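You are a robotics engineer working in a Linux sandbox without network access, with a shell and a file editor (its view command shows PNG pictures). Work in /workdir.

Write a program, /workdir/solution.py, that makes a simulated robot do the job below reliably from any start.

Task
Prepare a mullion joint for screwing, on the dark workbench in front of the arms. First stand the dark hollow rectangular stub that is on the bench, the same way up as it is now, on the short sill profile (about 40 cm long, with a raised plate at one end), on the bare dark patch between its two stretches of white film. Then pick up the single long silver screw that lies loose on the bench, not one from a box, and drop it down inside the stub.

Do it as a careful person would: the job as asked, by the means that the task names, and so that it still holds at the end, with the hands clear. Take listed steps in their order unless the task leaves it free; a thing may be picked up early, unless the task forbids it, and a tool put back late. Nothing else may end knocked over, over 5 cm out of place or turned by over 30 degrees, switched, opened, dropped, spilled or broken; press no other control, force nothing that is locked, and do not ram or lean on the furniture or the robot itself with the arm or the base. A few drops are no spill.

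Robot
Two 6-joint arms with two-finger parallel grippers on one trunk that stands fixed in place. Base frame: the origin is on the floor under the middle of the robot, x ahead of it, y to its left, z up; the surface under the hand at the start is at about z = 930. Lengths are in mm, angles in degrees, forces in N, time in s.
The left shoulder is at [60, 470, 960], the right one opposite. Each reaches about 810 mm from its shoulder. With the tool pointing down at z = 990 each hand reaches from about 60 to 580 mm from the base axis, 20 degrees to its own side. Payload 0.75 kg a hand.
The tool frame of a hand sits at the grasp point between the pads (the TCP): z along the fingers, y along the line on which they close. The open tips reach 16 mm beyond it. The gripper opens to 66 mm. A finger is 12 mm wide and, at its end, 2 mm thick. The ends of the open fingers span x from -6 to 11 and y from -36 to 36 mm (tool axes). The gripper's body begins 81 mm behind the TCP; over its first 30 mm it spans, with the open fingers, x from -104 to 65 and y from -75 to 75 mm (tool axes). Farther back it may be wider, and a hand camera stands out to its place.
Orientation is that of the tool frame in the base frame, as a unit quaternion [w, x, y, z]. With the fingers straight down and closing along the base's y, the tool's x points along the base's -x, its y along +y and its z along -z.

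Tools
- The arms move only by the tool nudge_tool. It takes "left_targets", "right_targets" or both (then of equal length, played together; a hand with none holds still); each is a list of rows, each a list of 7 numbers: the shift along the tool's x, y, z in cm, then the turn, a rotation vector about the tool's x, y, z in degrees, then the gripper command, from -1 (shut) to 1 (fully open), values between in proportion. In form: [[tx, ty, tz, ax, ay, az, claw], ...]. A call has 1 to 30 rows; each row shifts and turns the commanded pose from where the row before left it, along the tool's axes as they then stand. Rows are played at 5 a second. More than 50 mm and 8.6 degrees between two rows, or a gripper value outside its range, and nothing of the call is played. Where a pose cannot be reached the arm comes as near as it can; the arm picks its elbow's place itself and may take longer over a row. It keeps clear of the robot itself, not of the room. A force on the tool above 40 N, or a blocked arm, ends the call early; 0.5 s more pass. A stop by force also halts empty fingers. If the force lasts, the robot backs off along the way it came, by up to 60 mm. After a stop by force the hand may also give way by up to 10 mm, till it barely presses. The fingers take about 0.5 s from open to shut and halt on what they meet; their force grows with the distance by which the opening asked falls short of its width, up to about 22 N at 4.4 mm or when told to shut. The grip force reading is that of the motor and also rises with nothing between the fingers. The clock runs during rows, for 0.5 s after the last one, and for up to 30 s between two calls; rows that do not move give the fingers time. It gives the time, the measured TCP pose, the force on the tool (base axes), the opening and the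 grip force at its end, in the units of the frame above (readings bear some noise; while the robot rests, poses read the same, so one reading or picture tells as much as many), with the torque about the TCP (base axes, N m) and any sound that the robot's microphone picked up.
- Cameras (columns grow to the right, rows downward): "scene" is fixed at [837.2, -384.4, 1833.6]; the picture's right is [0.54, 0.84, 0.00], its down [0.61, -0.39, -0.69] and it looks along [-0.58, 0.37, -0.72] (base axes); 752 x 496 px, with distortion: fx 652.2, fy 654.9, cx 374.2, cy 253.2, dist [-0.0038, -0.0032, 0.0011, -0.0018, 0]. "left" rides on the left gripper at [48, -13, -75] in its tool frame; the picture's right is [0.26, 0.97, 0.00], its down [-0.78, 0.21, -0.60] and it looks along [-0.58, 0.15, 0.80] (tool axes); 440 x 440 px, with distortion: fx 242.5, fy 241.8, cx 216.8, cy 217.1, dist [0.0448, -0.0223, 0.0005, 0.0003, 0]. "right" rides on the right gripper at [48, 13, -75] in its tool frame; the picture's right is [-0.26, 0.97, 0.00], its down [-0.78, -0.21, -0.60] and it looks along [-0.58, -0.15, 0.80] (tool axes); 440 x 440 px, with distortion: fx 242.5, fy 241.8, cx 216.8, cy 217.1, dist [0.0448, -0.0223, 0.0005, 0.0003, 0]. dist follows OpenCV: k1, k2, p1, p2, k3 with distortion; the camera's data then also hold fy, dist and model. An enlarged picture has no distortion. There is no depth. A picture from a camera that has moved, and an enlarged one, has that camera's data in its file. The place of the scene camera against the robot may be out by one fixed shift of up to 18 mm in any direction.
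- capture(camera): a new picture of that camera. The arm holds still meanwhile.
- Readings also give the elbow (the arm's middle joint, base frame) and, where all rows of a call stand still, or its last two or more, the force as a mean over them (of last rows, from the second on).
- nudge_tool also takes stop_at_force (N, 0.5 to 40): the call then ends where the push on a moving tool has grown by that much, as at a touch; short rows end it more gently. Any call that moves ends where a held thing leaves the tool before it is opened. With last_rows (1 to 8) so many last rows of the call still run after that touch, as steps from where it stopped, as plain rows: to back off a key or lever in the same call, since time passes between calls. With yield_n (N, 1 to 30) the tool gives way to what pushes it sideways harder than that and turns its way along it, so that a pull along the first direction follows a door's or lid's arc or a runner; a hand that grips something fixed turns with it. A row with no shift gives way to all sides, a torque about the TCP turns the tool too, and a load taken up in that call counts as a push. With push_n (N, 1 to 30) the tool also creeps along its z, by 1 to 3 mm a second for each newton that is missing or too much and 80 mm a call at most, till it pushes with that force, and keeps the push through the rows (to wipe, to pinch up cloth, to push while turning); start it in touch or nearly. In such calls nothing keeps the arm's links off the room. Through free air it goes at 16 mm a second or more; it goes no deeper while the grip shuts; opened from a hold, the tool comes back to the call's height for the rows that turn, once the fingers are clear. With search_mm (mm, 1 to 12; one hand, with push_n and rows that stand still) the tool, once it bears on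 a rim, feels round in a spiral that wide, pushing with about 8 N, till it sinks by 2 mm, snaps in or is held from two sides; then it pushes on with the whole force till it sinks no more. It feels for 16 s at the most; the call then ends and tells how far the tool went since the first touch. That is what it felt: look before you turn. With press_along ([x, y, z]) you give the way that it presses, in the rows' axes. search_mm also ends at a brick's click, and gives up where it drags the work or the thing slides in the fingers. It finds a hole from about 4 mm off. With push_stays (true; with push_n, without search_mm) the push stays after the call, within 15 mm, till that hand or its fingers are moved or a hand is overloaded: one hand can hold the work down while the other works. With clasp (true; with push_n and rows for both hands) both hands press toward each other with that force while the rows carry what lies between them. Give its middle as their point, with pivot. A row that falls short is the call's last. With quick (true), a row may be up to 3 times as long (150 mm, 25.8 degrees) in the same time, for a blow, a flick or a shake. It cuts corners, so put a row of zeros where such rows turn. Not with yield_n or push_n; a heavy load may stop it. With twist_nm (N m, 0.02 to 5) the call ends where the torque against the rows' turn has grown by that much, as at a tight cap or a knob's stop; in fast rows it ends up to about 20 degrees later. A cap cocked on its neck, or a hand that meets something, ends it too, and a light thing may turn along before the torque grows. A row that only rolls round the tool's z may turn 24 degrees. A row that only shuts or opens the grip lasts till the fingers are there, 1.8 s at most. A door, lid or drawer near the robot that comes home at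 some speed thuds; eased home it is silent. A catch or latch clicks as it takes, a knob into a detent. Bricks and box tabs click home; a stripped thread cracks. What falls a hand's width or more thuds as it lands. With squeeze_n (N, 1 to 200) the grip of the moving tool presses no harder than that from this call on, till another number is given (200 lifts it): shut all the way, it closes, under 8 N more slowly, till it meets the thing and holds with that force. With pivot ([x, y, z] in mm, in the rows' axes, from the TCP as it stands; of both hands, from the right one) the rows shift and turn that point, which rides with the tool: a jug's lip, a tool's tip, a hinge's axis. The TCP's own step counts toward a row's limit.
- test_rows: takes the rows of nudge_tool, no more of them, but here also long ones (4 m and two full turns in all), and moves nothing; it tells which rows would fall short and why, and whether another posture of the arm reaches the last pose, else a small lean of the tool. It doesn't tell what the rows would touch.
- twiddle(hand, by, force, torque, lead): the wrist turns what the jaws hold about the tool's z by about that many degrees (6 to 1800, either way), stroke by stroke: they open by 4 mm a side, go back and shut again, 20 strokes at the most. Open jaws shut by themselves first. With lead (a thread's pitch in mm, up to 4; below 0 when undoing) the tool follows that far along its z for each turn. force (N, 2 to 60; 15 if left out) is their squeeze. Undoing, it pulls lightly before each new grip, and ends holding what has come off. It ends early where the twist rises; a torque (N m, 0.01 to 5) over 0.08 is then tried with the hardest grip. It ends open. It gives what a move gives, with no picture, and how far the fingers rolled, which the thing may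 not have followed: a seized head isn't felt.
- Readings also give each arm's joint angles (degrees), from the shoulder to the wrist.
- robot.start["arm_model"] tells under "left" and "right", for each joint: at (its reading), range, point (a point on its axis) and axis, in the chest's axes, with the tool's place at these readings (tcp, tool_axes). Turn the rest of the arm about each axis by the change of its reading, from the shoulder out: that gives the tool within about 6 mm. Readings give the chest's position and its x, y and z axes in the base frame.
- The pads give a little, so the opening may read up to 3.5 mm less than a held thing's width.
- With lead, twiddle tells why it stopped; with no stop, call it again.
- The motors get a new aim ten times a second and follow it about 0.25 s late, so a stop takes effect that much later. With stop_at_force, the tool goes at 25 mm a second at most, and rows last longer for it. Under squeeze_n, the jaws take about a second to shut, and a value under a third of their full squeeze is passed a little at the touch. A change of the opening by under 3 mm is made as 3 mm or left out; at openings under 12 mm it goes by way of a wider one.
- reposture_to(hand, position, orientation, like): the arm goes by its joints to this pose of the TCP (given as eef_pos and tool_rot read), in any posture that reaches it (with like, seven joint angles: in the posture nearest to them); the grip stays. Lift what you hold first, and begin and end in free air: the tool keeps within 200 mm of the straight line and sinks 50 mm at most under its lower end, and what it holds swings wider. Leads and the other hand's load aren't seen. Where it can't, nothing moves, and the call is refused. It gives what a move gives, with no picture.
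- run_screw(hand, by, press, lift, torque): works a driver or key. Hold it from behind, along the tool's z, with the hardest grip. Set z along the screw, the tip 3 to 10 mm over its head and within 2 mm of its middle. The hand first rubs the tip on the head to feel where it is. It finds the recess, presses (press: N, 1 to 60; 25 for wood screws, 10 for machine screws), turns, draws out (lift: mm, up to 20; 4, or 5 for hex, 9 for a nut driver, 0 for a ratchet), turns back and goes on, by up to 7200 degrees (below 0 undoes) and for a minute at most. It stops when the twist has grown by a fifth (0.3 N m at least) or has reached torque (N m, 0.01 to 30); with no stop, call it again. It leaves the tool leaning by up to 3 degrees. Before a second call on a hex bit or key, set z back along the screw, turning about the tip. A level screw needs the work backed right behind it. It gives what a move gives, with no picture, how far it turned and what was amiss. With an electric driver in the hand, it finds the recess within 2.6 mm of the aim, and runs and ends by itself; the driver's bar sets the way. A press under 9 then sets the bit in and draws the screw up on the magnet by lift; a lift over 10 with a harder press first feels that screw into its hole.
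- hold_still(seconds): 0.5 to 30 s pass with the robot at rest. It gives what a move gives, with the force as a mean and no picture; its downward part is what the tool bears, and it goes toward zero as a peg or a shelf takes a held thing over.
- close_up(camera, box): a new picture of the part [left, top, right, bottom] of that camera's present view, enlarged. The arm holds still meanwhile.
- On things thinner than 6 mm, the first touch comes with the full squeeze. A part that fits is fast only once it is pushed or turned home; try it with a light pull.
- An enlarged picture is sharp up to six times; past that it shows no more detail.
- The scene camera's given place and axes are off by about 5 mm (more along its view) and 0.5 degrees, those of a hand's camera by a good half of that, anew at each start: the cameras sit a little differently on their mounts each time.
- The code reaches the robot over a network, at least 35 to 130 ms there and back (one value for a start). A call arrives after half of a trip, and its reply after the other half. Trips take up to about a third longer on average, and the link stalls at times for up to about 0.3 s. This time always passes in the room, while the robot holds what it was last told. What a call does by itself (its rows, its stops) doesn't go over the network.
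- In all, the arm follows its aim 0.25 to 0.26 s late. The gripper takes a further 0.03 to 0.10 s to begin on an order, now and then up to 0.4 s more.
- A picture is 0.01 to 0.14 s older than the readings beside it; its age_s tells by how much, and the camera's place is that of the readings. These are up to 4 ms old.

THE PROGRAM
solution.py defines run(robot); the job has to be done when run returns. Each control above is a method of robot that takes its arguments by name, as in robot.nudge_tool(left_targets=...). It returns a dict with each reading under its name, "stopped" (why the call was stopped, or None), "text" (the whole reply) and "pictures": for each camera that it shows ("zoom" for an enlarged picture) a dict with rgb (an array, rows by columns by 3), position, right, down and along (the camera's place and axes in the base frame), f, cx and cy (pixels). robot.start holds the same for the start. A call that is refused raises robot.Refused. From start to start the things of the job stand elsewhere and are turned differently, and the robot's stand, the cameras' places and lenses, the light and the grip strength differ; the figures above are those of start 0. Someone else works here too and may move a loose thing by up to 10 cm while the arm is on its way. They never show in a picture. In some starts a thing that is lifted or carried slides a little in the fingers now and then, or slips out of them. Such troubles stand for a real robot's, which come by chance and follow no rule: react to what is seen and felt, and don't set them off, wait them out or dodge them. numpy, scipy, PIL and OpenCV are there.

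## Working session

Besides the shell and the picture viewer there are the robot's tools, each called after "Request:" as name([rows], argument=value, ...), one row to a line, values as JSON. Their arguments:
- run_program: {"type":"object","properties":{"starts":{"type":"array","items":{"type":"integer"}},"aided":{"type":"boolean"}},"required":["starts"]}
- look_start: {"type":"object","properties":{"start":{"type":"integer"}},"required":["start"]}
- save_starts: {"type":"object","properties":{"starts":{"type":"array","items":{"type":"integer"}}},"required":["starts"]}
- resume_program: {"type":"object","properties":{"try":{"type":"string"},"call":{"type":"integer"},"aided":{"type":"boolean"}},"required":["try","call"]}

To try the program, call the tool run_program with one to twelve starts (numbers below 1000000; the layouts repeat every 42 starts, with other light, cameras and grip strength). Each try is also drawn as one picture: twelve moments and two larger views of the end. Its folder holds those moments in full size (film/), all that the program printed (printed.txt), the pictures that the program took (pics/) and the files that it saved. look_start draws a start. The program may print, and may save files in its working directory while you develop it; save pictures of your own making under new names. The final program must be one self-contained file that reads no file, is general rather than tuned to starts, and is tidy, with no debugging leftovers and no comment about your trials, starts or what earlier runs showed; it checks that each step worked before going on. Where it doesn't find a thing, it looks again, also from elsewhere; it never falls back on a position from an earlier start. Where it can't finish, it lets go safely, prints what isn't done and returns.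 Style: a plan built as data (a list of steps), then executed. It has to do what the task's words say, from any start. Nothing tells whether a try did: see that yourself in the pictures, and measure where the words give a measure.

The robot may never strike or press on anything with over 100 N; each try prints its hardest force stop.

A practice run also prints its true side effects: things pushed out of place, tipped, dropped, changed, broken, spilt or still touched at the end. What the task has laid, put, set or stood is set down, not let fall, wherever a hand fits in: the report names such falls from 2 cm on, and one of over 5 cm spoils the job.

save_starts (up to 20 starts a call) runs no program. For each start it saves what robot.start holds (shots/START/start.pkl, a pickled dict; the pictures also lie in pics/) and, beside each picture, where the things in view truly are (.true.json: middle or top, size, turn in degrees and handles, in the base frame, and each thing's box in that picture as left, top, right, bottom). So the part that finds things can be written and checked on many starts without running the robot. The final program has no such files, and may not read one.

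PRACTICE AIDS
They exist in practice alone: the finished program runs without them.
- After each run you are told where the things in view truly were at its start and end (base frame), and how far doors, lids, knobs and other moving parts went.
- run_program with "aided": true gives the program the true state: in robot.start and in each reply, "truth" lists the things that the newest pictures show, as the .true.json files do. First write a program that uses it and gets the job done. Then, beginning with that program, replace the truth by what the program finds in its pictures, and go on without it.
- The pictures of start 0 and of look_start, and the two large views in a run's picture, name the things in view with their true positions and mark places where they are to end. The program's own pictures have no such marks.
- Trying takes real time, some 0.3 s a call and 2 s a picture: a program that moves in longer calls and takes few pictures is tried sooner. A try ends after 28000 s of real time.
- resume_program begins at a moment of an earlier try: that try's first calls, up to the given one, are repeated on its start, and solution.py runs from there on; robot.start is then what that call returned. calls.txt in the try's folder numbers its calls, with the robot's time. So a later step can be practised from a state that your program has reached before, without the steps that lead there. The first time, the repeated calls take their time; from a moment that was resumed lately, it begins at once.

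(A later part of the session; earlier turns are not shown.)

Request:
run_program(starts=[179,187,197,201,202,161,162,163,164,165,166,167], aided=true)

```text
start 179: the program ran to its end; ended at 172 s after 85 calls; force stops 0; side effects: none; picture: runs/029_start179/film.png
truly, at the start (base frame, mm): grey mullion stub middle [384.0, 69.0, 955.0], turned -171.0 degrees; sill profile top top [600.0, -10.0, 975.0], turned 180.0 degrees; long screw middle [503.0, -210.0, 934.0], turned 84.0 degrees; grey mullion stub bore top [388.0, 70.0, 930.0], turned -171.0 degrees; front sill screw middle [600.0, -200.0, 964.0], turned 180.0 degrees; rear sill screw middle [600.0, -260.0, 964.0], turned 180.0 degrees; short sill profile middle [600.0, -100.0, 952.0], turned 180.0 degrees; sill end channel middle [598.0, 103.0, 959.0], slid to 9.0 (shut 0.0, open 20.0); grey air screwdriver spindle middle [635.0, -319.0, 951.0], turned to 0.0 degrees (shut 0.0, open 360.0)
truly, at the end (base frame, mm): grey mullion stub middle [600.0, 8.0, 1000.0], turned 164.0 degrees; sill profile top top [600.0, -10.0, 975.0], turned 180.0 degrees; long screw middle [626.0, 13.0, 978.0], turned 1.0 degrees; grey mullion stub bore top [604.0, 6.0, 975.0], turned 164.0 degrees; grey air screwdriver direction switch middle [610.0, -440.0, 953.0], slid to 0.0 (shut 0.0, open 12.0); scrap tin middle [610.0, -580.0, 960.0], turned 180.0 degrees; rear sill screw middle [600.0, -260.0, 964.0], turned 180.0 degrees; grey air screwdriver middle [723.0, -409.0, 947.0], turned 90.0 degrees; hand screwdriver middle [695.0, 399.0, 945.0], turned -12.0 degrees; grey air screwdriver spindle middle [635.0, -319.0, 951.0], turned to 0.0 degrees (shut 0.0, open 360.0); grey air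 screwdriver trigger middle [674.0, -407.0, 950.0], slid to -0.0 (shut 0.0, open 6.0)
truly, parts that move: sill end channel slides from 0 (shut) to 20 (open) mm: 9 at the start, 9 to 9 on the way, 9 at the end; grey air screwdriver spindle turns from 0 (shut) to 360 (open) degrees: 0 at the start, 0 to 0 on the way, 0 at the end; grey air screwdriver direction switch slides from 0 (shut) to 12 (open) mm: 0 at the start, 0 to 0 on the way, 0 at the end; grey air screwdriver trigger slides from 0 (shut) to 6 (open) mm: -0 at the start, -0 to -0 on the way, -0 at the end; second connector screw turns from 0 (shut) to 1800 (open) degrees: 1800 at the start, 1800 to 1800 on the way, 1800 at the end; second connector far cheek slides from 0 (shut) to 3 (open) mm: 3.2 at the start, 3.2 to 3.2 on the way, 3.2 at the end; second connector near cheek slides from 0 (shut) to 3 (open) mm: 3.2 at the start, 3.2 to 3.2 on the way, 3.2 at the end; spray bottle trigger turns from 0 (shut) to 20 (open) degrees: -0 at the start, -0 to -0 on the way, -0 at the end
Done: find the sill and the stub
Done: have the stub the right way up
Done: stand the stub on the bare patch
Done: find the screw
Done: drop the screw into the stub
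Done: take the hands clear

start 187: the program ran to its end; ended at 204 s after 98 calls; force stops 0; side effects: none; picture: runs/029_start187/film.png
truly, at the start (base frame, mm): grey mullion stub middle [379.0, 24.0, 955.0], turned -116.0 degrees; sill profile top top [600.0, -10.0, 975.0], turned 180.0 degrees; long screw middle [464.0, -181.0, 934.0], turned -63.0 degrees; sill end channel middle [598.0, 103.0, 959.0], slid to 9.0 (shut 0.0, open 20.0); short sill profile middle [600.0, -100.0, 952.0], turned 180.0 degrees; front sill screw middle [600.0, -200.0, 964.0], turned 180.0 degrees
truly, at the end (base frame, mm): grey mullion stub middle [603.0, 2.0, 1000.0], turned -16.0 degrees; sill profile top top [600.0, -10.0, 975.0], turned 180.0 degrees; long screw middle [616.0, 7.0, 979.0], turned -175.0 degrees; grey mullion stub bore top [599.0, 3.0, 975.0], turned -16.0 degrees; grey air screwdriver direction switch middle [610.0, -440.0, 953.0], slid to 0.0 (shut 0.0, open 12.0); scrap tin middle [610.0, -580.0, 960.0], turned 180.0 degrees; hand screwdriver middle [695.0, 399.0, 945.0], turned -12.0 degrees; grey air screwdriver middle [723.0, -409.0, 947.0], turned 90.0 degrees; grey air screwdriver spindle middle [635.0, -319.0, 951.0], turned to 0.0 degrees (shut 0.0, open 360.0); grey air screwdriver trigger middle [674.0, -407.0, 950.0], slid to -0.0 (shut 0.0, open 6.0)
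truly, parts that move: sill end channel slides from 0 (shut) to 20 (open) mm: 9 at the start, 9 to 9 on the way, 9 at the end; grey air screwdriver spindle turns from 0 (shut) to 360 (open) degrees: 0 at the start, 0 to 0 on the way, 0 at the end; grey air screwdriver trigger slides from 0 (shut) to 6 (open) mm: -0 at the start, -0 to -0 on the way, -0 at the end; second connector screw turns from 0 (shut) to 1800 (open) degrees: 1800 at the start, 1800 to 1800 on the way, 1800 at the end; second connector far cheek slides from 0 (shut) to 3 (open) mm: 3.2 at the start, 3.2 to 3.2 on the way, 3.2 at the end; second connector near cheek slides from 0 (shut) to 3 (open) mm: 3.2 at the start, 3.2 to 3.2 on the way, 3.2 at the end; grey air screwdriver direction switch slides from 0 (shut) to 12 (open) mm: 0 at the start, 0 to 0 on the way, 0 at the end; spray bottle trigger turns from 0 (shut) to 20 (open) degrees: -0 at the start, -0 to -0 on the way, -0 at the end
Done: find the sill and the stub
Done: have the stub the right way up
Done: stand the stub on the bare patch
Done: find the screw
Done: drop the screw into the stub
Done: take the hands clear

start 197: the program ran to its end; ended at 122 s after 68 calls; force stops 0; side effects: none; picture: runs/029_start197/film.png
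truly, at the start (base frame, mm): grey mullion stub middle [434.0, -45.0, 955.0], turned 1.0 degrees; sill profile top top [650.0, -60.0, 975.0], turned 180.0 degrees; long screw middle [536.0, -239.0, 934.0], turned 84.0 degrees; front sill screw middle [650.0, -250.0, 964.0], turned 180.0 degrees; rear sill screw middle [650.0, -310.0, 964.0], turned 180.0 degrees; short sill profile middle [650.0, -150.0, 952.0], turned 180.0 degrees
truly, at the end (base frame, mm): grey mullion stub middle [652.0, -43.0, 1000.0], turned 15.0 degrees; sill profile top top [650.0, -60.0, 975.0], turned 180.0 degrees; long screw middle [642.0, -48.0, 979.0], turned 18.0 degrees; grey mullion stub bore top [648.0, -44.0, 975.0], turned 15.0 degrees; grey air screwdriver direction switch middle [660.0, -490.0, 953.0], slid to 0.0 (shut 0.0, open 12.0); rear sill screw middle [650.0, -310.0, 964.0], turned 180.0 degrees
truly, parts that move: grey air screwdriver direction switch slides from 0 (shut) to 12 (open) mm: 0 at the start, 0 to 0 on the way, 0 at the end; sill end channel slides from 0 (shut) to 20 (open) mm: 9 at the start, 9 to 9 on the way, 9 at the end; grey air screwdriver spindle turns from 0 (shut) to 360 (open) degrees: 0 at the start, 0 to 0 on the way, 0 at the end; second connector far cheek slides from 0 (shut) to 3 (open) mm: 3.2 at the start, 3.2 to 3.2 on the way, 3.2 at the end; second connector screw turns from 0 (shut) to 1800 (open) degrees: 1800 at the start, 1800 to 1800 on the way, 1800 at the end; grey air screwdriver trigger slides from 0 (shut) to 6 (open) mm: -0 at the start, -0 to -0 on the way, -0 at the end; spray bottle trigger turns from 0 (shut) to 20 (open) degrees: -0 at the start, -0 to -0 on the way, -0 at the end; second connector near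 cheek slides from 0 (shut) to 3 (open) mm: 3.2 at the start, 3.2 to 3.2 on the way, 3.2 at the end
Done: find the sill and the stub
Done: have the stub the right way up
Done: stand the stub on the bare patch
Done: find the screw
Done: drop the screw into the stub
Done: take the hands clear

start 201: the program ran to its end; ended at 275 s after 142 calls; force stops 0; side effects: none; picture: runs/029_start201/film.png
truly, at the start (base frame, mm): grey mullion stub middle [487.0, 107.0, 955.0], turned 94.0 degrees; sill profile top top [650.0, 40.0, 975.0], turned 180.0 degrees; long screw middle [548.0, -149.0, 934.0], turned 148.0 degrees; grey mullion stub bore top [487.0, 103.0, 930.0], turned 94.0 degrees; sill end channel middle [648.0, 153.0, 959.0], slid to 9.0 (shut 0.0, open 20.0); front sill screw middle [650.0, -150.0, 964.0], turned 180.0 degrees; rear sill screw middle [650.0, -210.0, 964.0], turned 180.0 degrees
truly, at the end (base frame, mm): grey mullion stub middle [650.0, 50.0, 1000.0], turned 169.0 degrees; sill profile top top [650.0, 40.0, 975.0], turned 180.0 degrees; long screw middle [663.0, 43.0, 979.0], turned 146.0 degrees; grey mullion stub bore top [654.0, 50.0, 975.0], turned 169.0 degrees; scrap tin middle [660.0, -530.0, 960.0], turned 180.0 degrees; grey air screwdriver direction switch middle [660.0, -390.0, 953.0], slid to 0.0 (shut 0.0, open 12.0)
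truly, parts that move: sill end channel slides from 0 (shut) to 20 (open) mm: 9 at the start, 9 to 9 on the way, 9 at the end; grey air screwdriver direction switch slides from 0 (shut) to 12 (open) mm: 0 at the start, 0 to 0 on the way, 0 at the end; grey air screwdriver spindle turns from 0 (shut) to 360 (open) degrees: 0 at the start, 0 to 0 on the way, 0 at the end; grey air screwdriver trigger slides from 0 (shut) to 6 (open) mm: -0 at the start, -0 to -0 on the way, -0 at the end; second connector far cheek slides from 0 (shut) to 3 (open) mm: 3.2 at the start, 3.2 to 3.2 on the way, 3.2 at the end; second connector near cheek slides from 0 (shut) to 3 (open) mm: 3.2 at the start, 3.2 to 3.2 on the way, 3.2 at the end; spray bottle trigger turns from 0 (shut) to 20 (open) degrees: -0 at the start, -0 to -0 on the way, -0 at the end
Trying to drop the screw into the stub: the screw is not to be seen where it was
Done: find the sill and the stub
Done: have the stub the right way up
Done: stand the stub on the bare patch
Done: find the screw
Done: drop the screw into the stub
Done: take the hands clear

start 202: the program ran to its end; ended at 414 s after 237 calls; force stops 2, the hardest at 40 N; side effects: none; picture: runs/029_start202/film.png
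truly, at the start (base frame, mm): grey mullion stub middle [403.0, -179.0, 955.0], turned 2.0 degrees; sill profile top top [650.0, -60.0, 975.0], turned 180.0 degrees; long screw middle [505.0, -240.0, 934.0], turned -33.0 degrees; grey mullion stub bore top [399.0, -179.0, 930.0], turned 2.0 degrees; front sill screw middle [650.0, -250.0, 964.0], turned 180.0 degrees; rear sill screw middle [650.0, -310.0, 964.0], turned 180.0 degrees; short sill profile middle [650.0, -150.0, 952.0], turned 180.0 degrees
truly, at the end (base frame, mm): grey mullion stub middle [654.0, -43.0, 1000.0], turned 16.0 degrees; sill profile top top [650.0, -60.0, 975.0], turned 180.0 degrees; long screw middle [664.0, -38.0, 979.0], turned 26.0 degrees; grey air screwdriver direction switch middle [660.0, -490.0, 953.0], slid to 0.0 (shut 0.0, open 12.0); rear sill screw middle [650.0, -310.0, 964.0], turned 180.0 degrees; scrap tin middle [660.0, -630.0, 960.0], turned 180.0 degrees
truly, parts that move: grey air screwdriver spindle turns from 0 (shut) to 360 (open) degrees: 0 at the start, 0 to 0 on the way, 0 at the end; sill end channel slides from 0 (shut) to 20 (open) mm: 9 at the start, 9 to 9 on the way, 9 at the end; grey air screwdriver trigger slides from 0 (shut) to 6 (open) mm: -0 at the start, -0 to -0 on the way, -0 at the end; spray bottle trigger turns from 0 (shut) to 20 (open) degrees: -0 at the start, -0 to -0 on the way, -0 at the end; grey air screwdriver direction switch slides from 0 (shut) to 12 (open) mm: 0 at the start, 0 to 0 on the way, 0 at the end; second connector far cheek slides from 0 (shut) to 3 (open) mm: 3.2 at the start, 3.2 to 3.2 on the way, 3.2 at the end; second connector screw turns from 0 (shut) to 1800 (open) degrees: 1800 at the start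, 1800 to 1800 on the way, 1800 at the end; second connector near cheek slides from 0 (shut) to 3 (open) mm: 3.2 at the start, 3.2 to 3.2 on the way, 3.2 at the end
Trying to stand the stub on the bare patch: stopped in row 18 (right hand): the force on the tool passed its limit at 40 N (the readings are from after the stop); the commanded pose is now the measured one
Done: find the sill and the stub
Done: have the stub the right way up
Done: stand the stub on the bare patch
Done: find the screw
Done: drop the screw into the stub
Done: take the hands clear

start 161: the program ran to its end; ended at 308 s after 174 calls; force stops 0; side effects: none; picture: runs/029_start161/film.png
truly, at the start (base frame, mm): grey mullion stub middle [439.0, 11.0, 955.0], turned 40.0 degrees; sill profile top top [650.0, 40.0, 975.0], turned 180.0 degrees; long screw middle [519.0, -131.0, 934.0], turned -81.0 degrees; grey mullion stub bore top [436.0, 8.0, 930.0], turned 40.0 degrees; sill end channel middle [648.0, 154.0, 959.0], slid to 9.0 (shut 0.0, open 20.0); front sill screw middle [650.0, -150.0, 964.0], turned 180.0 degrees; short sill profile middle [650.0, -50.0, 952.0], turned 180.0 degrees
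truly, at the end (base frame, mm): grey mullion stub middle [651.0, 53.0, 1000.0], turned 165.0 degrees; sill profile top top [650.0, 40.0, 975.0], turned 180.0 degrees; long screw middle [648.0, 55.0, 979.0], turned -15.0 degrees; scrap tin middle [660.0, -530.0, 960.0], turned -180.0 degrees; grey air screwdriver direction switch middle [660.0, -390.0, 953.0], slid to 0.0 (shut 0.0, open 12.0)
truly, parts that move: sill end channel slides from 0 (shut) to 20 (open) mm: 9 at the start, 9 to 9 on the way, 9 at the end; grey air screwdriver direction switch slides from 0 (shut) to 12 (open) mm: 0 at the start, 0 to 0 on the way, 0 at the end; grey air screwdriver spindle turns from 0 (shut) to 360 (open) degrees: 0 at the start, 0 to 0 on the way, 0 at the end; grey air screwdriver trigger slides from 0 (shut) to 6 (open) mm: -0 at the start, -0 to -0 on the way, -0 at the end; spray bottle trigger turns from 0 (shut) to 20 (open) degrees: -0 at the start, -0 to -0 on the way, -0 at the end; second connector far cheek slides from 0 (shut) to 3 (open) mm: 3.2 at the start, 3.2 to 3.2 on the way, 3.2 at the end; second connector screw turns from 0 (shut) to 1800 (open) degrees: 1800 at the start, 1800 to 1800 on the way, 1800 at the end; second connector near cheek slides from 0 (shut) to 3 (open) mm: 3.2 at the start, 3.2 to 3.2 on the way, 3.2 at the end
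Trying to stand the stub on the bare patch: stopped in row 6 (right hand): the held thing left the tool; the commanded pose is now the measured one
Done: find the sill and the stub
Done: have the stub the right way up
Done: stand the stub on the bare patch
Done: find the screw
Done: drop the screw into the stub
Done: take the hands clear

start 162: the program ran to its end; ended at 111 s after 67 calls; force stops 0; side effects: none; picture: runs/029_start162/film.png
truly, at the start (base frame, mm): grey mullion stub middle [420.0, 311.0, 955.0], turned 101.0 degrees; sill profile top top [550.0, 240.0, 975.0], turned 180.0 degrees; long screw middle [407.0, 59.0, 934.0], turned 129.0 degrees; grey mullion stub bore top [421.0, 307.0, 930.0], turned 101.0 degrees; black-topped battery middle [575.0, -473.0, 953.0], turned -95.0 degrees; scrap tin middle [560.0, -330.0, 960.0], turned -180.0 degrees; aluminium scrap middle [560.0, -349.0, 939.0], turned -90.0 degrees; sill end channel middle [548.0, 354.0, 959.0], slid to 9.0 (shut 0.0, open 20.0); short sill profile middle [550.0, 150.0, 952.0], turned 180.0 degrees; battery charger plug middle [690.0, -637.0, 1060.0], turned -180.0 degrees; grey air screwdriver direction switch middle [560.0, -190.0, 953.0], slid to 0.0 (shut 0.0, open 12.0)
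truly, at the end (base frame, mm): grey mullion stub middle [551.0, 257.0, 1000.0], turned 0.0 degrees; sill profile top top [550.0, 240.0, 975.0], turned 180.0 degrees; long screw middle [551.0, 255.0, 979.0], turned -179.0 degrees; grey mullion stub bore top [547.0, 257.0, 975.0], turned 0.0 degrees; black-topped battery middle [575.0, -473.0, 953.0], turned -95.0 degrees; sill end channel middle [548.0, 354.0, 959.0], slid to 9.0 (shut 0.0, open 20.0); scrap tin middle [560.0, -330.0, 960.0], turned -180.0 degrees; aluminium scrap middle [560.0, -349.0, 939.0], turned -90.0 degrees; second connector screw middle [630.0, 500.0, 959.0], turned to 1800.0 degrees (shut 0.0, open 1800.0); second connector far cheek middle [630.0, 481.0, 947.0], slid to 3.2 (shut 0.0, open 3.0); second connector near cheek middle [630.0, 519.0, 947.0], slid to 3.2 (shut 0.0, open 3.0); mullion connector middle [630.0, 500.0, 945.0], turned 180.0 degrees; hand screwdriver middle [645.0, 649.0, 945.0], turned -12.0 degrees; battery charger plug middle [690.0, -637.0, 1060.0], turned -180.0 degrees; grey air screwdriver direction switch middle [560.0, -190.0, 953.0], slid to 0.0 (shut 0.0, open 12.0)
truly, parts that move: sill end channel slides from 0 (shut) to 20 (open) mm: 9 at the start, 9 to 9 on the way, 9 at the end; grey air screwdriver direction switch slides from 0 (shut) to 12 (open) mm: 0 at the start, 0 to 0 on the way, 0 at the end; second connector screw turns from 0 (shut) to 1800 (open) degrees: 1800 at the start, 1800 to 1800 on the way, 1800 at the end; second connector far cheek slides from 0 (shut) to 3 (open) mm: 3.2 at the start, 3.2 to 3.2 on the way, 3.2 at the end; second connector near cheek slides from 0 (shut) to 3 (open) mm: 3.2 at the start, 3.2 to 3.2 on the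 way, 3.2 at the end; grey air screwdriver spindle turns from 0 (shut) to 360 (open) degrees: 0 at the start, 0 to 0 on the way, 0 at the end; grey air screwdriver trigger slides from 0 (shut) to 6 (open) mm: -0 at the start, -0 to -0 on the way, -0 at the end; spray bottle trigger turns from 0 (shut) to 20 (open) degrees: -0 at the start, -0 to -0 on the way, -0 at the end
Done: find the sill and the stub
Done: have the stub the right way up
Done: stand the stub on the bare patch
Done: find the screw
Done: drop the screw into the stub
Done: take the hands clear

start 163: the program ran to its end; ended at 121 s after 77 calls; force stops 0; side effects: none; picture: runs/029_start163/film.png
truly, at the start (base frame, mm): grey mullion stub middle [322.0, 125.0, 955.0], turned 86.0 degrees; sill profile top top [550.0, 140.0, 975.0], turned 180.0 degrees; long screw middle [417.0, -62.0, 934.0], turned 172.0 degrees; grey mullion stub bore top [322.0, 121.0, 930.0], turned 86.0 degrees; scrap tin middle [560.0, -430.0, 960.0], turned -180.0 degrees; aluminium scrap middle [560.0, -449.0, 939.0], turned -90.0 degrees; aluminium scrap middle [560.0, -430.0, 939.0], turned -90.0 degrees; sill end channel middle [548.0, 254.0, 959.0], slid to 9.0 (shut 0.0, open 20.0); black-topped battery middle [575.0, -573.0, 953.0], turned -95.0 degrees; grey air screwdriver direction switch middle [560.0, -290.0, 953.0], slid to 0.0 (shut 0.0, open 12.0); short sill profile middle [550.0, 50.0, 952.0], turned 180.0 degrees; grey air screwdriver middle [673.0, -259.0, 947.0], turned 90.0 degrees; grey air screwdriver trigger middle [624.0, -256.0, 950.0], slid to -0.0 (shut 0.0, open 6.0); second connector far cheek middle [630.0, 381.0, 947.0], slid to 3.2 (shut 0.0, open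 3.0); second connector screw middle [630.0, 400.0, 959.0], turned to 1800.0 degrees (shut 0.0, open 1800.0)
truly, at the end (base frame, mm): grey mullion stub middle [553.0, 158.0, 1000.0], turned 180.0 degrees; sill profile top top [550.0, 140.0, 975.0], turned -180.0 degrees; long screw middle [554.0, 158.0, 979.0], turned 180.0 degrees; grey mullion stub bore top [557.0, 158.0, 975.0], turned 180.0 degrees; scrap tin middle [560.0, -430.0, 960.0], turned -180.0 degrees; aluminium scrap middle [560.0, -449.0, 939.0], turned -90.0 degrees; black-topped battery middle [575.0, -573.0, 953.0], turned -95.0 degrees; grey air screwdriver direction switch middle [560.0, -290.0, 953.0], slid to 0.0 (shut 0.0, open 12.0); hand screwdriver middle [645.0, 549.0, 945.0], turned -12.0 degrees; sill end channel middle [548.0, 254.0, 959.0], slid to 9.0 (shut 0.0, open 20.0); second connector screw middle [630.0, 400.0, 959.0], turned to 1800.0 degrees (shut 0.0, open 1800.0); second connector near cheek middle [630.0, 419.0, 947.0], slid to 3.2 (shut 0.0, open 3.0); mullion connector middle [630.0, 400.0, 945.0], turned 180.0 degrees; second connector far cheek middle [630.0, 381.0, 947.0], slid to 3.2 (shut 0.0, open 3.0); grey air screwdriver middle [673.0, -259.0, 947.0], turned 90.0 degrees; grey air screwdriver trigger middle [624.0, -256.0, 950.0], slid to -0.0 (shut 0.0, open 6.0)
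truly, parts that move: sill end channel slides from 0 (shut) to 20 (open) mm: 9 at the start, 9 to 9 on the way, 9 at the end; grey air screwdriver direction switch slides from 0 (shut) to 12 (open) mm: 0 at the start, 0 to 0 on the way, 0 at the end; grey air screwdriver trigger slides from 0 (shut) to 6 (open) mm: -0 at the start, -0 to -0 on the way, -0 at the end; second connector far cheek slides from 0 (shut) to 3 (open) mm: 3.2 at the start, 3.2 to 3.2 on the way, 3.2 at the end; second connector screw turns from 0 (shut) to 1800 (open) degrees: 1800 at the start, 1800 to 1800 on the way, 1800 at the end; second connector near cheek slides from 0 (shut) to 3 (open) mm: 3.2 at the start, 3.2 to 3.2 on the way, 3.2 at the end; grey air screwdriver spindle turns from 0 (shut) to 360 (open) degrees: 0 at the start, 0 to 0 on the way, 0 at the end
Done: find the sill and the stub
Done: have the stub the right way up
Done: stand the stub on the bare patch
Done: find the screw
Done: drop the screw into the stub
Done: take the hands clear

start 164: the program ran to its end; ended at 202 s after 96 calls; force stops 0; side effects: none; picture: runs/029_start164/film.png
truly, at the start (base frame, mm): grey mullion stub middle [349.0, 84.0, 955.0], turned 84.0 degrees; sill profile top top [600.0, 90.0, 975.0], turned 180.0 degrees; long screw middle [457.0, -122.0, 934.0], turned 76.0 degrees; grey mullion stub bore top [349.0, 80.0, 930.0], turned 84.0 degrees; scrap tin middle [610.0, -480.0, 960.0], turned -180.0 degrees; aluminium scrap middle [610.0, -480.0, 939.0], turned -90.0 degrees; aluminium scrap middle [610.0, -461.0, 939.0], turned -90.0 degrees; sill end channel middle [598.0, 204.0, 959.0], slid to 9.0 (shut 0.0, open 20.0); black-topped battery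 middle [625.0, -623.0, 953.0], turned -95.0 degrees; short sill profile middle [600.0, 0.0, 952.0], turned 180.0 degrees; grey air screwdriver middle [723.0, -309.0, 947.0], turned 90.0 degrees
truly, at the end (base frame, mm): grey mullion stub middle [601.0, 108.0, 1000.0], turned 175.0 degrees; sill profile top top [600.0, 90.0, 975.0], turned -180.0 degrees; long screw middle [605.0, 107.0, 979.0], turned 175.0 degrees; grey mullion stub bore top [605.0, 108.0, 975.0], turned 175.0 degrees; scrap tin middle [610.0, -480.0, 960.0], turned -180.0 degrees; aluminium scrap middle [610.0, -461.0, 939.0], turned -90.0 degrees; aluminium scrap middle [610.0, -480.0, 939.0], turned -90.0 degrees; hand screwdriver middle [695.0, 499.0, 945.0], turned -12.0 degrees; grey air screwdriver direction switch middle [610.0, -340.0, 953.0], slid to 0.0 (shut 0.0, open 12.0); black-topped battery middle [625.0, -623.0, 953.0], turned -95.0 degrees; second connector near cheek middle [680.0, 369.0, 947.0], slid to 3.2 (shut 0.0, open 3.0); sill end channel middle [598.0, 204.0, 959.0], slid to 9.0 (shut 0.0, open 20.0)
truly, parts that move: sill end channel slides from 0 (shut) to 20 (open) mm: 9 at the start, 9 to 9 on the way, 9 at the end; second connector far cheek slides from 0 (shut) to 3 (open) mm: 3.2 at the start, 3.2 to 3.2 on the way, 3.2 at the end; second connector screw turns from 0 (shut) to 1800 (open) degrees: 1800 at the start, 1800 to 1800 on the way, 1800 at the end; second connector near cheek slides from 0 (shut) to 3 (open) mm: 3.2 at the start, 3.2 to 3.2 on the way, 3.2 at the end; grey air screwdriver direction switch slides from 0 (shut) to 12 (open) mm: 0 at the start, 0 to 0 on the way, 0 at the end; grey air screwdriver trigger slides from 0 (shut) to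 6 (open) mm: -0 at the start, -0 to -0 on the way, -0 at the end; grey air screwdriver spindle turns from 0 (shut) to 360 (open) degrees: 0 at the start, 0 to 0 on the way, 0 at the end
Trying to drop the screw into the stub: no hand can take the screw to its goal from where it is
Done: find the sill and the stub
Done: have the stub the right way up
Done: stand the stub on the bare patch
Done: find the screw
Done: drop the screw into the stub
Done: take the hands clear

start 165: the program ran to its end; ended at 292 s after 167 calls; force stops 0; side effects: none; picture: runs/029_start165/film.png
truly, at the start (base frame, mm): grey mullion stub middle [437.0, 105.0, 955.0], turned 136.0 degrees; sill profile top top [650.0, 40.0, 975.0], turned 180.0 degrees; long screw middle [548.0, -171.0, 934.0], turned 112.0 degrees; grey mullion stub bore top [440.0, 102.0, 930.0], turned 136.0 degrees; front sill screw middle [650.0, -150.0, 964.0], turned 180.0 degrees; short sill profile middle [650.0, -50.0, 952.0], turned 180.0 degrees; rear sill screw middle [650.0, -210.0, 964.0], turned 180.0 degrees; sill end channel middle [648.0, 153.0, 959.0], slid to 9.0 (shut 0.0, open 20.0)
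truly, at the end (base frame, mm): grey mullion stub middle [650.0, 53.0, 1000.0], turned 164.0 degrees; sill profile top top [650.0, 40.0, 975.0], turned 180.0 degrees; long screw middle [664.0, 49.0, 979.0], turned 156.0 degrees; scrap tin middle [660.0, -530.0, 960.0], turned 180.0 degrees; grey air screwdriver direction switch middle [660.0, -390.0, 953.0], slid to 0.0 (shut 0.0, open 12.0)
truly, parts that move: sill end channel slides from 0 (shut) to 20 (open) mm: 9 at the start, 9 to 9 on the way, 9 at the end; grey air screwdriver direction switch slides from 0 (shut) to 12 (open) mm: 0 at the start, 0 to 0 on the way, 0 at the end; second connector far cheek slides from 0 (shut) to 3 (open) mm: 3.2 at the start, 3.2 to 3.2 on the way, 3.2 at the end; second connector screw turns from 0 (shut) to 1800 (open) degrees: 1800 at the start, 1800 to 1800 on the way, 1800 at the end; second connector near cheek slides from 0 (shut) to 3 (open) mm: 3.2 at the start, 3.2 to 3.2 on the way, 3.2 at the end; grey air screwdriver spindle turns from 0 (shut) to 360 (open) degrees: 0 at the start, 0 to 0 on the way, 0 at the end; grey air screwdriver trigger slides from 0 (shut) to 6 (open) mm: -0 at the start, -0 to -0 on the way, -0 at the end; spray bottle trigger turns from 0 (shut) to 20 (open) degrees: -0 at the start, -0 to -0 on the way, -0 at the end
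Done: find the sill and the stub
Done: have the stub the right way up
Done: stand the stub on the bare patch
Done: find the screw
Done: drop the screw into the stub
Done: take the hands clear

start 166: the program ran to its end; ended at 99 s after 64 calls; force stops 0; side effects: none; picture: runs/029_start166/film.png
truly, at the start (base frame, mm): grey mullion stub middle [386.0, 283.0, 955.0], turned 147.0 degrees; sill profile top top [550.0, 240.0, 975.0], turned 180.0 degrees; long screw middle [403.0, 60.0, 934.0], turned -13.0 degrees; grey mullion stub bore top [389.0, 281.0, 930.0], turned 147.0 degrees; sill end channel middle [548.0, 354.0, 959.0], slid to 9.0 (shut 0.0, open 20.0); black-topped battery middle [575.0, -473.0, 953.0], turned -95.0 degrees; scrap tin middle [560.0, -330.0, 960.0], turned -180.0 degrees; aluminium scrap middle [560.0, -349.0, 939.0], turned -90.0 degrees; aluminium scrap middle [560.0, -330.0, 939.0], turned -90.0 degrees; aluminium scrap middle [560.0, -311.0, 939.0], turned -90.0 degrees; short sill profile middle [550.0, 150.0, 952.0], turned 180.0 degrees; front sill screw middle [550.0, 50.0, 964.0], turned 180.0 degrees; battery charger plug middle [690.0, -637.0, 1060.0], turned -180.0 degrees; grey air screwdriver direction switch middle [560.0, -190.0, 953.0], slid to 0.0 (shut 0.0, open 12.0); second connector far cheek middle [630.0, 481.0, 947.0], slid to 3.2 (shut 0.0, open 3.0); second connector screw middle [630.0, 500.0, 959.0], turned to 1800.0 degrees (shut 0.0, open 1800.0)
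truly, at the end (base frame, mm): grey mullion stub middle [551.0, 254.0, 1000.0], turned 180.0 degrees; sill profile top top [550.0, 240.0, 975.0], turned 180.0 degrees; long screw middle [547.0, 272.0, 978.0], turned 2.0 degrees; grey mullion stub bore top [555.0, 254.0, 975.0], turned 180.0 degrees; sill end channel middle [548.0, 354.0, 959.0], slid to 9.0 (shut 0.0, open 20.0); black-topped battery middle [575.0, -473.0, 953.0], turned -95.0 degrees; scrap tin middle [560.0, -330.0, 960.0], turned -180.0 degrees; aluminium scrap middle [560.0, -349.0, 939.0], turned -90.0 degrees; aluminium scrap middle [560.0, -330.0, 939.0], turned -90.0 degrees; aluminium scrap middle [560.0, -311.0, 939.0], turned -90.0 degrees; second connector screw middle [630.0, 500.0, 959.0], turned to 1800.0 degrees (shut 0.0, open 1800.0); second connector far cheek middle [630.0, 481.0, 947.0], slid to 3.2 (shut 0.0, open 3.0); second connector near cheek middle [630.0, 519.0, 947.0], slid to 3.2 (shut 0.0, open 3.0); mullion connector middle [630.0, 500.0, 945.0], turned 180.0 degrees; hand screwdriver middle [645.0, 649.0, 945.0], turned -12.0 degrees; battery charger plug middle [690.0, -637.0, 1060.0], turned -180.0 degrees
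truly, parts that move: sill end channel slides from 0 (shut) to 20 (open) mm: 9 at the start, 9 to 9 on the way, 9 at the end; grey air screwdriver direction switch slides from 0 (shut) to 12 (open) mm: 0 at the start, 0 to 0 on the way, 0 at the end; second connector far cheek slides from 0 (shut) to 3 (open) mm: 3.2 at the start, 3.2 to 3.2 on the way, 3.2 at the end; second connector screw turns from 0 (shut) to 1800 (open) degrees: 1800 at the start, 1800 to 1800 on the way, 1800 at the end; second connector near cheek slides from 0 (shut) to 3 (open) mm: 3.2 at the start, 3.2 to 3.2 on the way, 3.2 at the end; grey air screwdriver spindle turns from 0 (shut) to 360 (open) degrees: 0 at the start, 0 to 0 on the way, 0 at the end; grey air screwdriver trigger slides from 0 (shut) to 6 (open) mm: -0 at the start, -0 to -0 on the way, -0 at the end
Done: find the sill and the stub
Done: have the stub the right way up
Done: stand the stub on the bare patch
Done: find the screw
Done: drop the screw into the stub
Done: take the hands clear

start 167: the program ran to its end; ended at 197 s after 123 calls; force stops 0; side effects: none; picture: runs/029_start167/film.png
truly, at the start (base frame, mm): grey mullion stub middle [408.0, 101.0, 955.0], turned -77.0 degrees; sill profile top top [550.0, 140.0, 975.0], turned 180.0 degrees; long screw middle [398.0, -55.0, 934.0], turned 26.0 degrees; grey mullion stub bore top [407.0, 105.0, 930.0], turned -77.0 degrees; sill end channel middle [548.0, 254.0, 959.0], slid to 9.0 (shut 0.0, open 20.0); scrap tin middle [560.0, -430.0, 960.0], turned -180.0 degrees; short sill profile middle [550.0, 50.0, 952.0], turned 180.0 degrees; black-topped battery middle [575.0, -573.0, 953.0], turned -95.0 degrees; front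 sill screw middle [550.0, -50.0, 964.0], turned 180.0 degrees; grey air screwdriver middle [673.0, -259.0, 947.0], turned 90.0 degrees; rear sill screw middle [550.0, -110.0, 964.0], turned 180.0 degrees; second connector far cheek middle [630.0, 381.0, 947.0], slid to 3.2 (shut 0.0, open 3.0); second connector screw middle [630.0, 400.0, 959.0], turned to 1800.0 degrees (shut 0.0, open 1800.0); mullion connector middle [630.0, 400.0, 945.0], turned 180.0 degrees
truly, at the end (base frame, mm): grey mullion stub middle [554.0, 156.0, 1000.0], turned 0.0 degrees; sill profile top top [550.0, 140.0, 975.0], turned 180.0 degrees; long screw middle [558.0, 154.0, 979.0], turned -180.0 degrees; grey mullion stub bore top [550.0, 156.0, 975.0], turned 0.0 degrees; scrap tin middle [560.0, -430.0, 960.0], turned -180.0 degrees; black-topped battery middle [575.0, -573.0, 953.0], turned -95.0 degrees; hand screwdriver middle [645.0, 549.0, 945.0], turned -12.0 degrees; sill end channel middle [548.0, 254.0, 959.0], slid to 9.0 (shut 0.0, open 20.0); second connector screw middle [630.0, 400.0, 959.0], turned to 1800.0 degrees (shut 0.0, open 1800.0); second connector near cheek middle [630.0, 419.0, 947.0], slid to 3.2 (shut 0.0, open 3.0); mullion connector middle [630.0, 400.0, 945.0], turned 180.0 degrees; second connector far cheek middle [630.0, 381.0, 947.0], slid to 3.2 (shut 0.0, open 3.0); grey air screwdriver middle [673.0, -259.0, 947.0], turned 90.0 degrees
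truly, parts that move: sill end channel slides from 0 (shut) to 20 (open) mm: 9 at the start, 9 to 9 on the way, 9 at the end; second connector far cheek slides from 0 (shut) to 3 (open) mm: 3.2 at the start, 3.2 to 3.2 on the way, 3.2 at the end; second connector screw turns from 0 (shut) to 1800 (open) degrees: 1800 at the start, 1800 to 1800 on the way, 1800 at the end; second connector near cheek slides from 0 (shut) to 3 (open) mm: 3.2 at the start, 3.2 to 3.2 on the way, 3.2 at the end; grey air screwdriver spindle turns from 0 (shut) to 360 (open) degrees: 0 at the start, 0 to 0 on the way, 0 at the end; grey air screwdriver direction switch slides from 0 (shut) to 12 (open) mm: 0 at the start, 0 to 0 on the way, 0 at the end; grey air screwdriver trigger slides from 0 (shut) to 6 (open) mm: -0 at the start, -0 to -0 on the way, -0 at the end; spray bottle trigger turns from 0 (shut) to 20 (open) degrees: -0 at the start, -0 to -0 on the way, -0 at the end
Done: find the sill and the stub
Done: have the stub the right way up
Done: stand the stub on the bare patch
Done: find the screw
Done: drop the screw into the stub
Done: take the hands clear
```

```bash
cd /workdir && cp -r src src_029 && for s in 202 164 201; do echo "=== $s"; grep -E 'STOPPED|RECOVER|  leg|touched|seated|ROLL|FIND_|CHECK_SILL|grip 0' runs/029_start$s/trace.txt | cut -c1-140; done
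```

```text
=== 202
  1   0.0 FIND_SCREW
  6   6.8   leg stub right cost 16.3 [-10.0 0.0 -22.0 | 0.0 55.0 0.0] 66.0 [-5.0 0.0 50.0 y-75.0]
 15  26.3   leg stub right cost 16.2 [-20.0 0.0 -22.0 | 0.0 55.0 0.0] 66.0 [-5.0 0.0 50.0 y-75.0]
 19  32.4     grip 0 -> 53.2 [381.0 -179.5 958.1 | 2.2 55.0 -0.2]
 22  45.1 STOPPED stopped in row 18 (right hand): the force on the tool passed its limit at 40 N (the readings are from after the stop); the
 22  45.1 RECOVER
 44  73.1 STOPPED stopped in row 1 (right hand): the force on the tool passed its limit at 40 N (the readings are from after the stop); the 
 48  77.7   leg fallen stub right cost 7.5 [0.0 0.0 -12.0 | 180.0 -0.0 0.0] 66.0 [95.3 205.0 5.4 y90.0]
 50  84.0   leg fallen stub right cost 7.4 [0.0 0.0 -12.0 | 180.0 -0.0 0.0] 66.0 [95.3 205.0 5.4 y90.0]
 61  98.4     grip 0 -> 53.2 [392.7 -178.4 962.2 | 1.7 -1.3 -0.2]
 79 119.9   touched at 1.2
 83 127.1   leg fallen stub left cost 8.2 [0.0 0.0 -12.0 | 180.0 15.0 0.0] 66.0 [97.7 209.0 5.4 y30.0]
 94 163.8   CHECK_SILL True
 94 163.8   leg fallen stub left cost 6.9 [0.0 0.0 -12.0 | 180.0 15.0 0.0] 66.0 [97.7 209.0 5.4 y30.0]
 98 171.8     grip 0 -> 53.2 [450.4 113.3 965.8 | -2.3 15.0 -0.0]
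116 192.7   touched at -0.7
120 198.0   leg fallen stub left cost 8.2 [0.0 0.0 -12.0 | 180.0 15.0 0.0] 66.0 [197.7 209.0 5.4 y30.0]
122 208.9   leg fallen stub left cost 8.2 [0.0 0.0 -12.0 | 180.0 15.0 0.0] 66.0 [197.7 209.0 5.4 y30.0]
128 223.0     grip 0 -> 44.8 [438.0 51.8 973.3 | -63.4 15.4 0.2]
144 240.7   touched at 0.8
148 246.1   leg stub left cost 26.7 [0.0 0.0 -22.0 | 180.0 20.0 0.0] 66.0 [150.0 205.0 5.0 y-0.0]
150 251.6   leg stub left cost 26.6 [0.0 0.0 -22.0 | 180.0 20.0 0.0] 66.0 [150.0 205.0 5.0 y0.0]
155 259.1     grip 0 -> 53.2 [442.4 158.1 956.2 | -62.5 19.5 0.1]
166 270.6   touched at 24.6
169 275.5   leg stub right cost 18.2 [-20.0 0.0 -22.0 | 0.0 55.0 0.0] 66.0 [-5.0 0.0 50.0 y-75.0]
176 303.9   CHECK_SILL True
176 303.9   leg stub right cost 15.7 [-20.0 0.0 -22.0 | 0.0 55.0 0.0] 66.0 [-5.0 0.0 50.0 y-75.0]
185 319.7     grip 0 -> 53.2 [448.9 84.2 954.8 | 87.9 54.7 0.4]
203 347.2   touched at 8.0
206 352.8   leg screw right cost 14.1 [-0.0 0.0 14.0 | 180.0 10.0 0.0] 28 None
209 360.1   leg screw right cost 13.5 [-0.0 0.0 14.0 | 180.0 10.0 0.0] 28 None
221 371.9   touched at -0.2
222 373.1     grip 0 -> 2.8 [506.8 -246.4 947.5 | -34.7 10.5 0.0]
227 385.4   CHECK_SILL True
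227 385.4   seated True [-2.3 -3.6 50.0 y-74.6]
235 400.4   CHECK_SILL True
=== 164
  8  25.5 FIND_SCREW
 13  32.9   leg stub left cost 10.5 [0.0 0.0 -22.0 | 180.0 45.0 0.0] 66.0 [-5.0 0.0 50.0 y85.0]
 23  53.2   CHECK_SILL True
 23  53.2   leg stub left cost 8.8 [0.0 0.0 -22.0 | 180.0 45.0 0.0] 66.0 [-5.0 0.0 50.0 y85.0]
 26  59.6     grip 0 -> 53.0 [345.1 81.2 957.2 | -96.4 45.0 0.3]
 43  83.6   touched at 20.7
 46  88.0 RECOVER
 51 107.9   leg screw left cost 26.0 [11.1 4.9 12.5 | -156.0 50.0 0.0] 28 None
 57 130.6   CHECK_SILL True
 58 130.6   leg screw left cost 23.4 [-11.1 -4.9 12.5 | 24.0 50.0 0.0] 28 None
 77 155.7   touched at 1.2
 78 156.6     grip 0 -> 2.7 [454.3 -109.2 947.3 | -79.3 50.6 -0.2]
 84 173.4   CHECK_SILL True
 84 173.4   seated True [-2.6 -1.5 50.0 y84.8]
 94 190.1   CHECK_SILL True
=== 201
  1   0.0 FIND_SCREW
 10  22.7   leg stub left cost 16.3 [20.0 -0.0 -22.0 | 180.0 55.0 0.0] 66.0 [-5.0 0.0 50.0 y80.0]
 20  51.0   leg stub left cost 14.5 [20.0 -0.0 -22.0 | 180.0 55.0 0.0] 66.0 [-5.0 0.0 50.0 y80.0]
 24  57.3     grip 0 -> 53.1 [487.4 128.5 956.9 | -85.6 55.3 -0.2]
 43  83.0   touched at -0.2
 46  88.8   leg screw right cost 37.1 [9.0 1.9 13.6 | -168.0 40.0 0.0] 28 [-50.0 205.0 -41.5 y90.0]
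 60 128.4 RECOVER
 64 138.9   leg screw right cost 36.0 [9.0 1.9 13.6 | -168.0 40.0 0.0] 28 [-50.0 205.0 -41.5 y90.0]
 68 148.8   leg screw right cost 35.5 [9.0 1.9 13.6 | -168.0 40.0 0.0] 28 [-50.0 205.0 -41.5 y90.0]
 80 160.9   touched at 1.5
 81 161.9     grip 0 -> 2.9 [544.8 -133.7 948.4 | -17.5 40.4 -0.1]
 97 179.3   touched at -0.7
102 184.8   leg screw left cost 18.5 [6.1 -1.3 14.3 | 168.0 30.0 0.0] 28 None
110 216.9   leg screw left cost 16.7 [6.1 -1.3 14.3 | 168.0 30.0 0.0] 28 None
124 231.2   touched at 0.5
125 232.2     grip 0 -> 2.9 [448.5 19.5 948.7 | -10.8 30.3 0.1]
130 243.1   CHECK_SILL True
130 243.1   seated True [-8.7 -0.0 50.0 y79.2]
140 261.2   CHECK_SILL True
```

```bash
cd /workdir && for s in 161 165 167; do echo "=== $s"; grep -E 'STOPPED|RECOVER|  leg|touched|ROLL|FIND_|CHECK_SILL|grip 0|seated False' runs/029_start$s/trace.txt | cut -c1-140; done
```

```text
=== 161
  5  19.8 FIND_SCREW
  9  19.8   leg stub right cost 29.3 [0.0 0.0 -22.0 | 0.0 35.0 0.0] 66.0 [-50.0 205.0 5.0 y0.0]
 19  40.5   CHECK_SILL True
 19  40.5   leg stub right cost 28.8 [0.0 0.0 -22.0 | 0.0 35.0 0.0] 66.0 [-50.0 205.0 5.0 y-0.0]
 24  48.0     grip 0 -> 53.2 [446.8 2.9 958.4 | 39.8 34.9 -0.1]
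 26  51.5 STOPPED stopped in row 6 (right hand): the held thing left the tool; the commanded pose is now the measured one
 26  51.5 RECOVER
 30  56.5   leg stub right cost 29.0 [0.0 0.0 -22.0 | 0.0 35.0 0.0] 66.0 [-50.0 205.0 5.0 y0.0]
 33  60.8   CHECK_SILL True
 33  60.8   leg stub right cost 28.7 [0.0 0.0 -22.0 | 0.0 35.0 0.0] 66.0 [-50.0 205.0 5.0 y0.0]
 38  68.7     grip 0 -> 53.2 [444.7 1.2 955.0 | 44.2 34.6 -0.1]
 52  85.0   touched at 13.3
 56  89.4   CHECK_SILL True
 56  89.4   leg stub left cost 18.7 [20.0 -0.0 -22.0 | 180.0 55.0 0.0] 66.0 [-5.0 0.0 50.0 y75.0]
 68 119.8   CHECK_SILL True
 68 119.8   leg stub left cost 14.1 [10.0 -0.0 -22.0 | 180.0 55.0 0.0] 66.0 [-5.0 0.0 50.0 y75.0]
 72 126.3     grip 0 -> 53.2 [446.2 21.1 954.1 | -89.1 54.7 -0.5]
 93 153.7   touched at -1.1
 96 160.3   leg screw right cost 33.2 [-6.1 1.3 14.3 | -12.0 30.0 0.0] 28 [-50.0 205.0 -41.5 y-0.0]
103 188.6   CHECK_SILL True
104 188.6   leg screw right cost 31.7 [-6.1 1.3 14.3 | -12.0 30.0 0.0] 28 [-50.0 205.0 -41.5 y-0.0]
114 199.8   touched at -1.1
115 200.8     grip 0 -> 2.9 [519.4 -137.8 946.8 | 86.8 30.6 0.2]
131 218.1   touched at 1.4
136 223.7   CHECK_SILL True
137 223.7   leg screw left cost 16.8 [-6.2 0.0 14.3 | 0.0 30.0 0.0] 28 None
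144 253.3   CHECK_SILL True
145 253.3   leg screw left cost 15.0 [-6.2 0.0 14.3 | 0.0 30.0 0.0] 28 None
159 266.8   touched at 1.1
160 267.8     grip 0 -> 2.9 [445.2 24.5 949.0 | -90.0 30.3 -0.1]
172 294.4   CHECK_SILL True
=== 165
  8  27.6 FIND_SCREW
 13  35.2   leg stub left cost 27.6 [0.0 0.0 -22.0 | 180.0 20.0 0.0] 66.0 [50.0 205.0 5.0 y90.0]
 21  51.9   leg stub left cost 26.4 [0.0 0.0 -22.0 | 180.0 20.0 0.0] 66.0 [50.0 205.0 5.0 y90.0]
 25  58.5     grip 0 -> 53.3 [451.4 105.0 953.7 | -44.1 19.8 -0.2]
 42  75.7   touched at -0.4
 46  79.6   CHECK_SILL True
 46  79.6   leg stub left cost 16.3 [20.0 -0.0 -22.0 | 180.0 55.0 0.0] 66.0 [-5.0 0.0 50.0 y75.0]
 48  83.2   leg stub left cost 16.4 [20.0 -0.0 -22.0 | 180.0 55.0 0.0] 66.0 [-5.0 0.0 50.0 y75.0]
 53  90.3     grip 0 -> 53.3 [439.8 110.6 958.7 | 0.5 55.1 -0.0]
 73 117.0   touched at 0.6
 76 122.8   leg screw right cost 41.0 [-8.4 6.8 13.6 | -24.0 40.0 0.0] 18 [0.0 205.0 -41.5 y-0.0]
 90 162.4   CHECK_SILL True
 91 162.4   leg screw right cost 37.2 [-5.7 2.5 14.3 | -24.0 30.0 -0.0] 18 [-50.0 205.0 -41.5 y0.0]
106 178.6   touched at -2.3
107 179.6     grip 0 -> 3.7 [549.7 -185.0 947.1 | 86.1 30.4 -0.3]
124 197.3   touched at 1.2
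129 203.0   CHECK_SILL True
130 203.0   leg screw left cost 18.2 [6.2 -0.0 14.3 | 180.0 30.0 0.0] 28 None
137 232.5   CHECK_SILL True
138 232.5   leg screw left cost 16.6 [6.2 -0.0 14.3 | 180.0 30.0 0.0] 28 None
152 249.9   touched at 1.5
153 250.9     grip 0 -> 2.9 [453.4 9.7 949.4 | -90.8 30.7 0.1]
158 263.8   CHECK_SILL True
165 277.8   CHECK_SILL True
=== 167
  1   0.0 FIND_SCREW
  6   7.5   leg stub left cost 7.6 [0.0 0.0 -22.0 | 0.0 30.0 0.0] 66.0 [-5.0 0.0 50.0 y-90.0]
 15  26.1   leg stub left cost 6.1 [0.0 0.0 -22.0 | 0.0 30.0 0.0] 66.0 [-5.0 0.0 50.0 y-90.0]
 18  31.4     grip 0 -> 53.2 [408.0 103.7 956.6 | -76.8 29.9 -0.4]
 35  51.1   touched at 1.0
 38  54.9   leg screw right cost 23.2 [3.1 -0.0 14.4 | 180.0 20.0 0.0] 28 [-150.0 205.0 -41.5 y180.0]
 49  85.0   leg screw right cost 21.7 [3.1 -0.0 14.4 | 180.0 20.0 0.0] 28 [-150.0 205.0 -41.5 y180.0]
 60  96.5   touched at 0.0
 61  97.5     grip 0 -> 3.0 [398.2 -54.5 948.1 | 25.7 20.6 0.0]
 78 116.0   touched at -0.2
 83 121.7   CHECK_SILL True
 84 121.7   leg screw left cost 11.2 [0.0 0.0 14.0 | 0.0 10.0 0.0] 28 None
 90 147.9   CHECK_SILL True
 91 147.9   leg screw left cost 9.6 [-3.1 0.0 14.4 | 0.0 20.0 0.0] 28 None
105 161.8   touched at 0.1
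106 162.8     grip 0 -> 3.0 [347.3 14.0 948.3 | -89.0 20.8 0.3]
```

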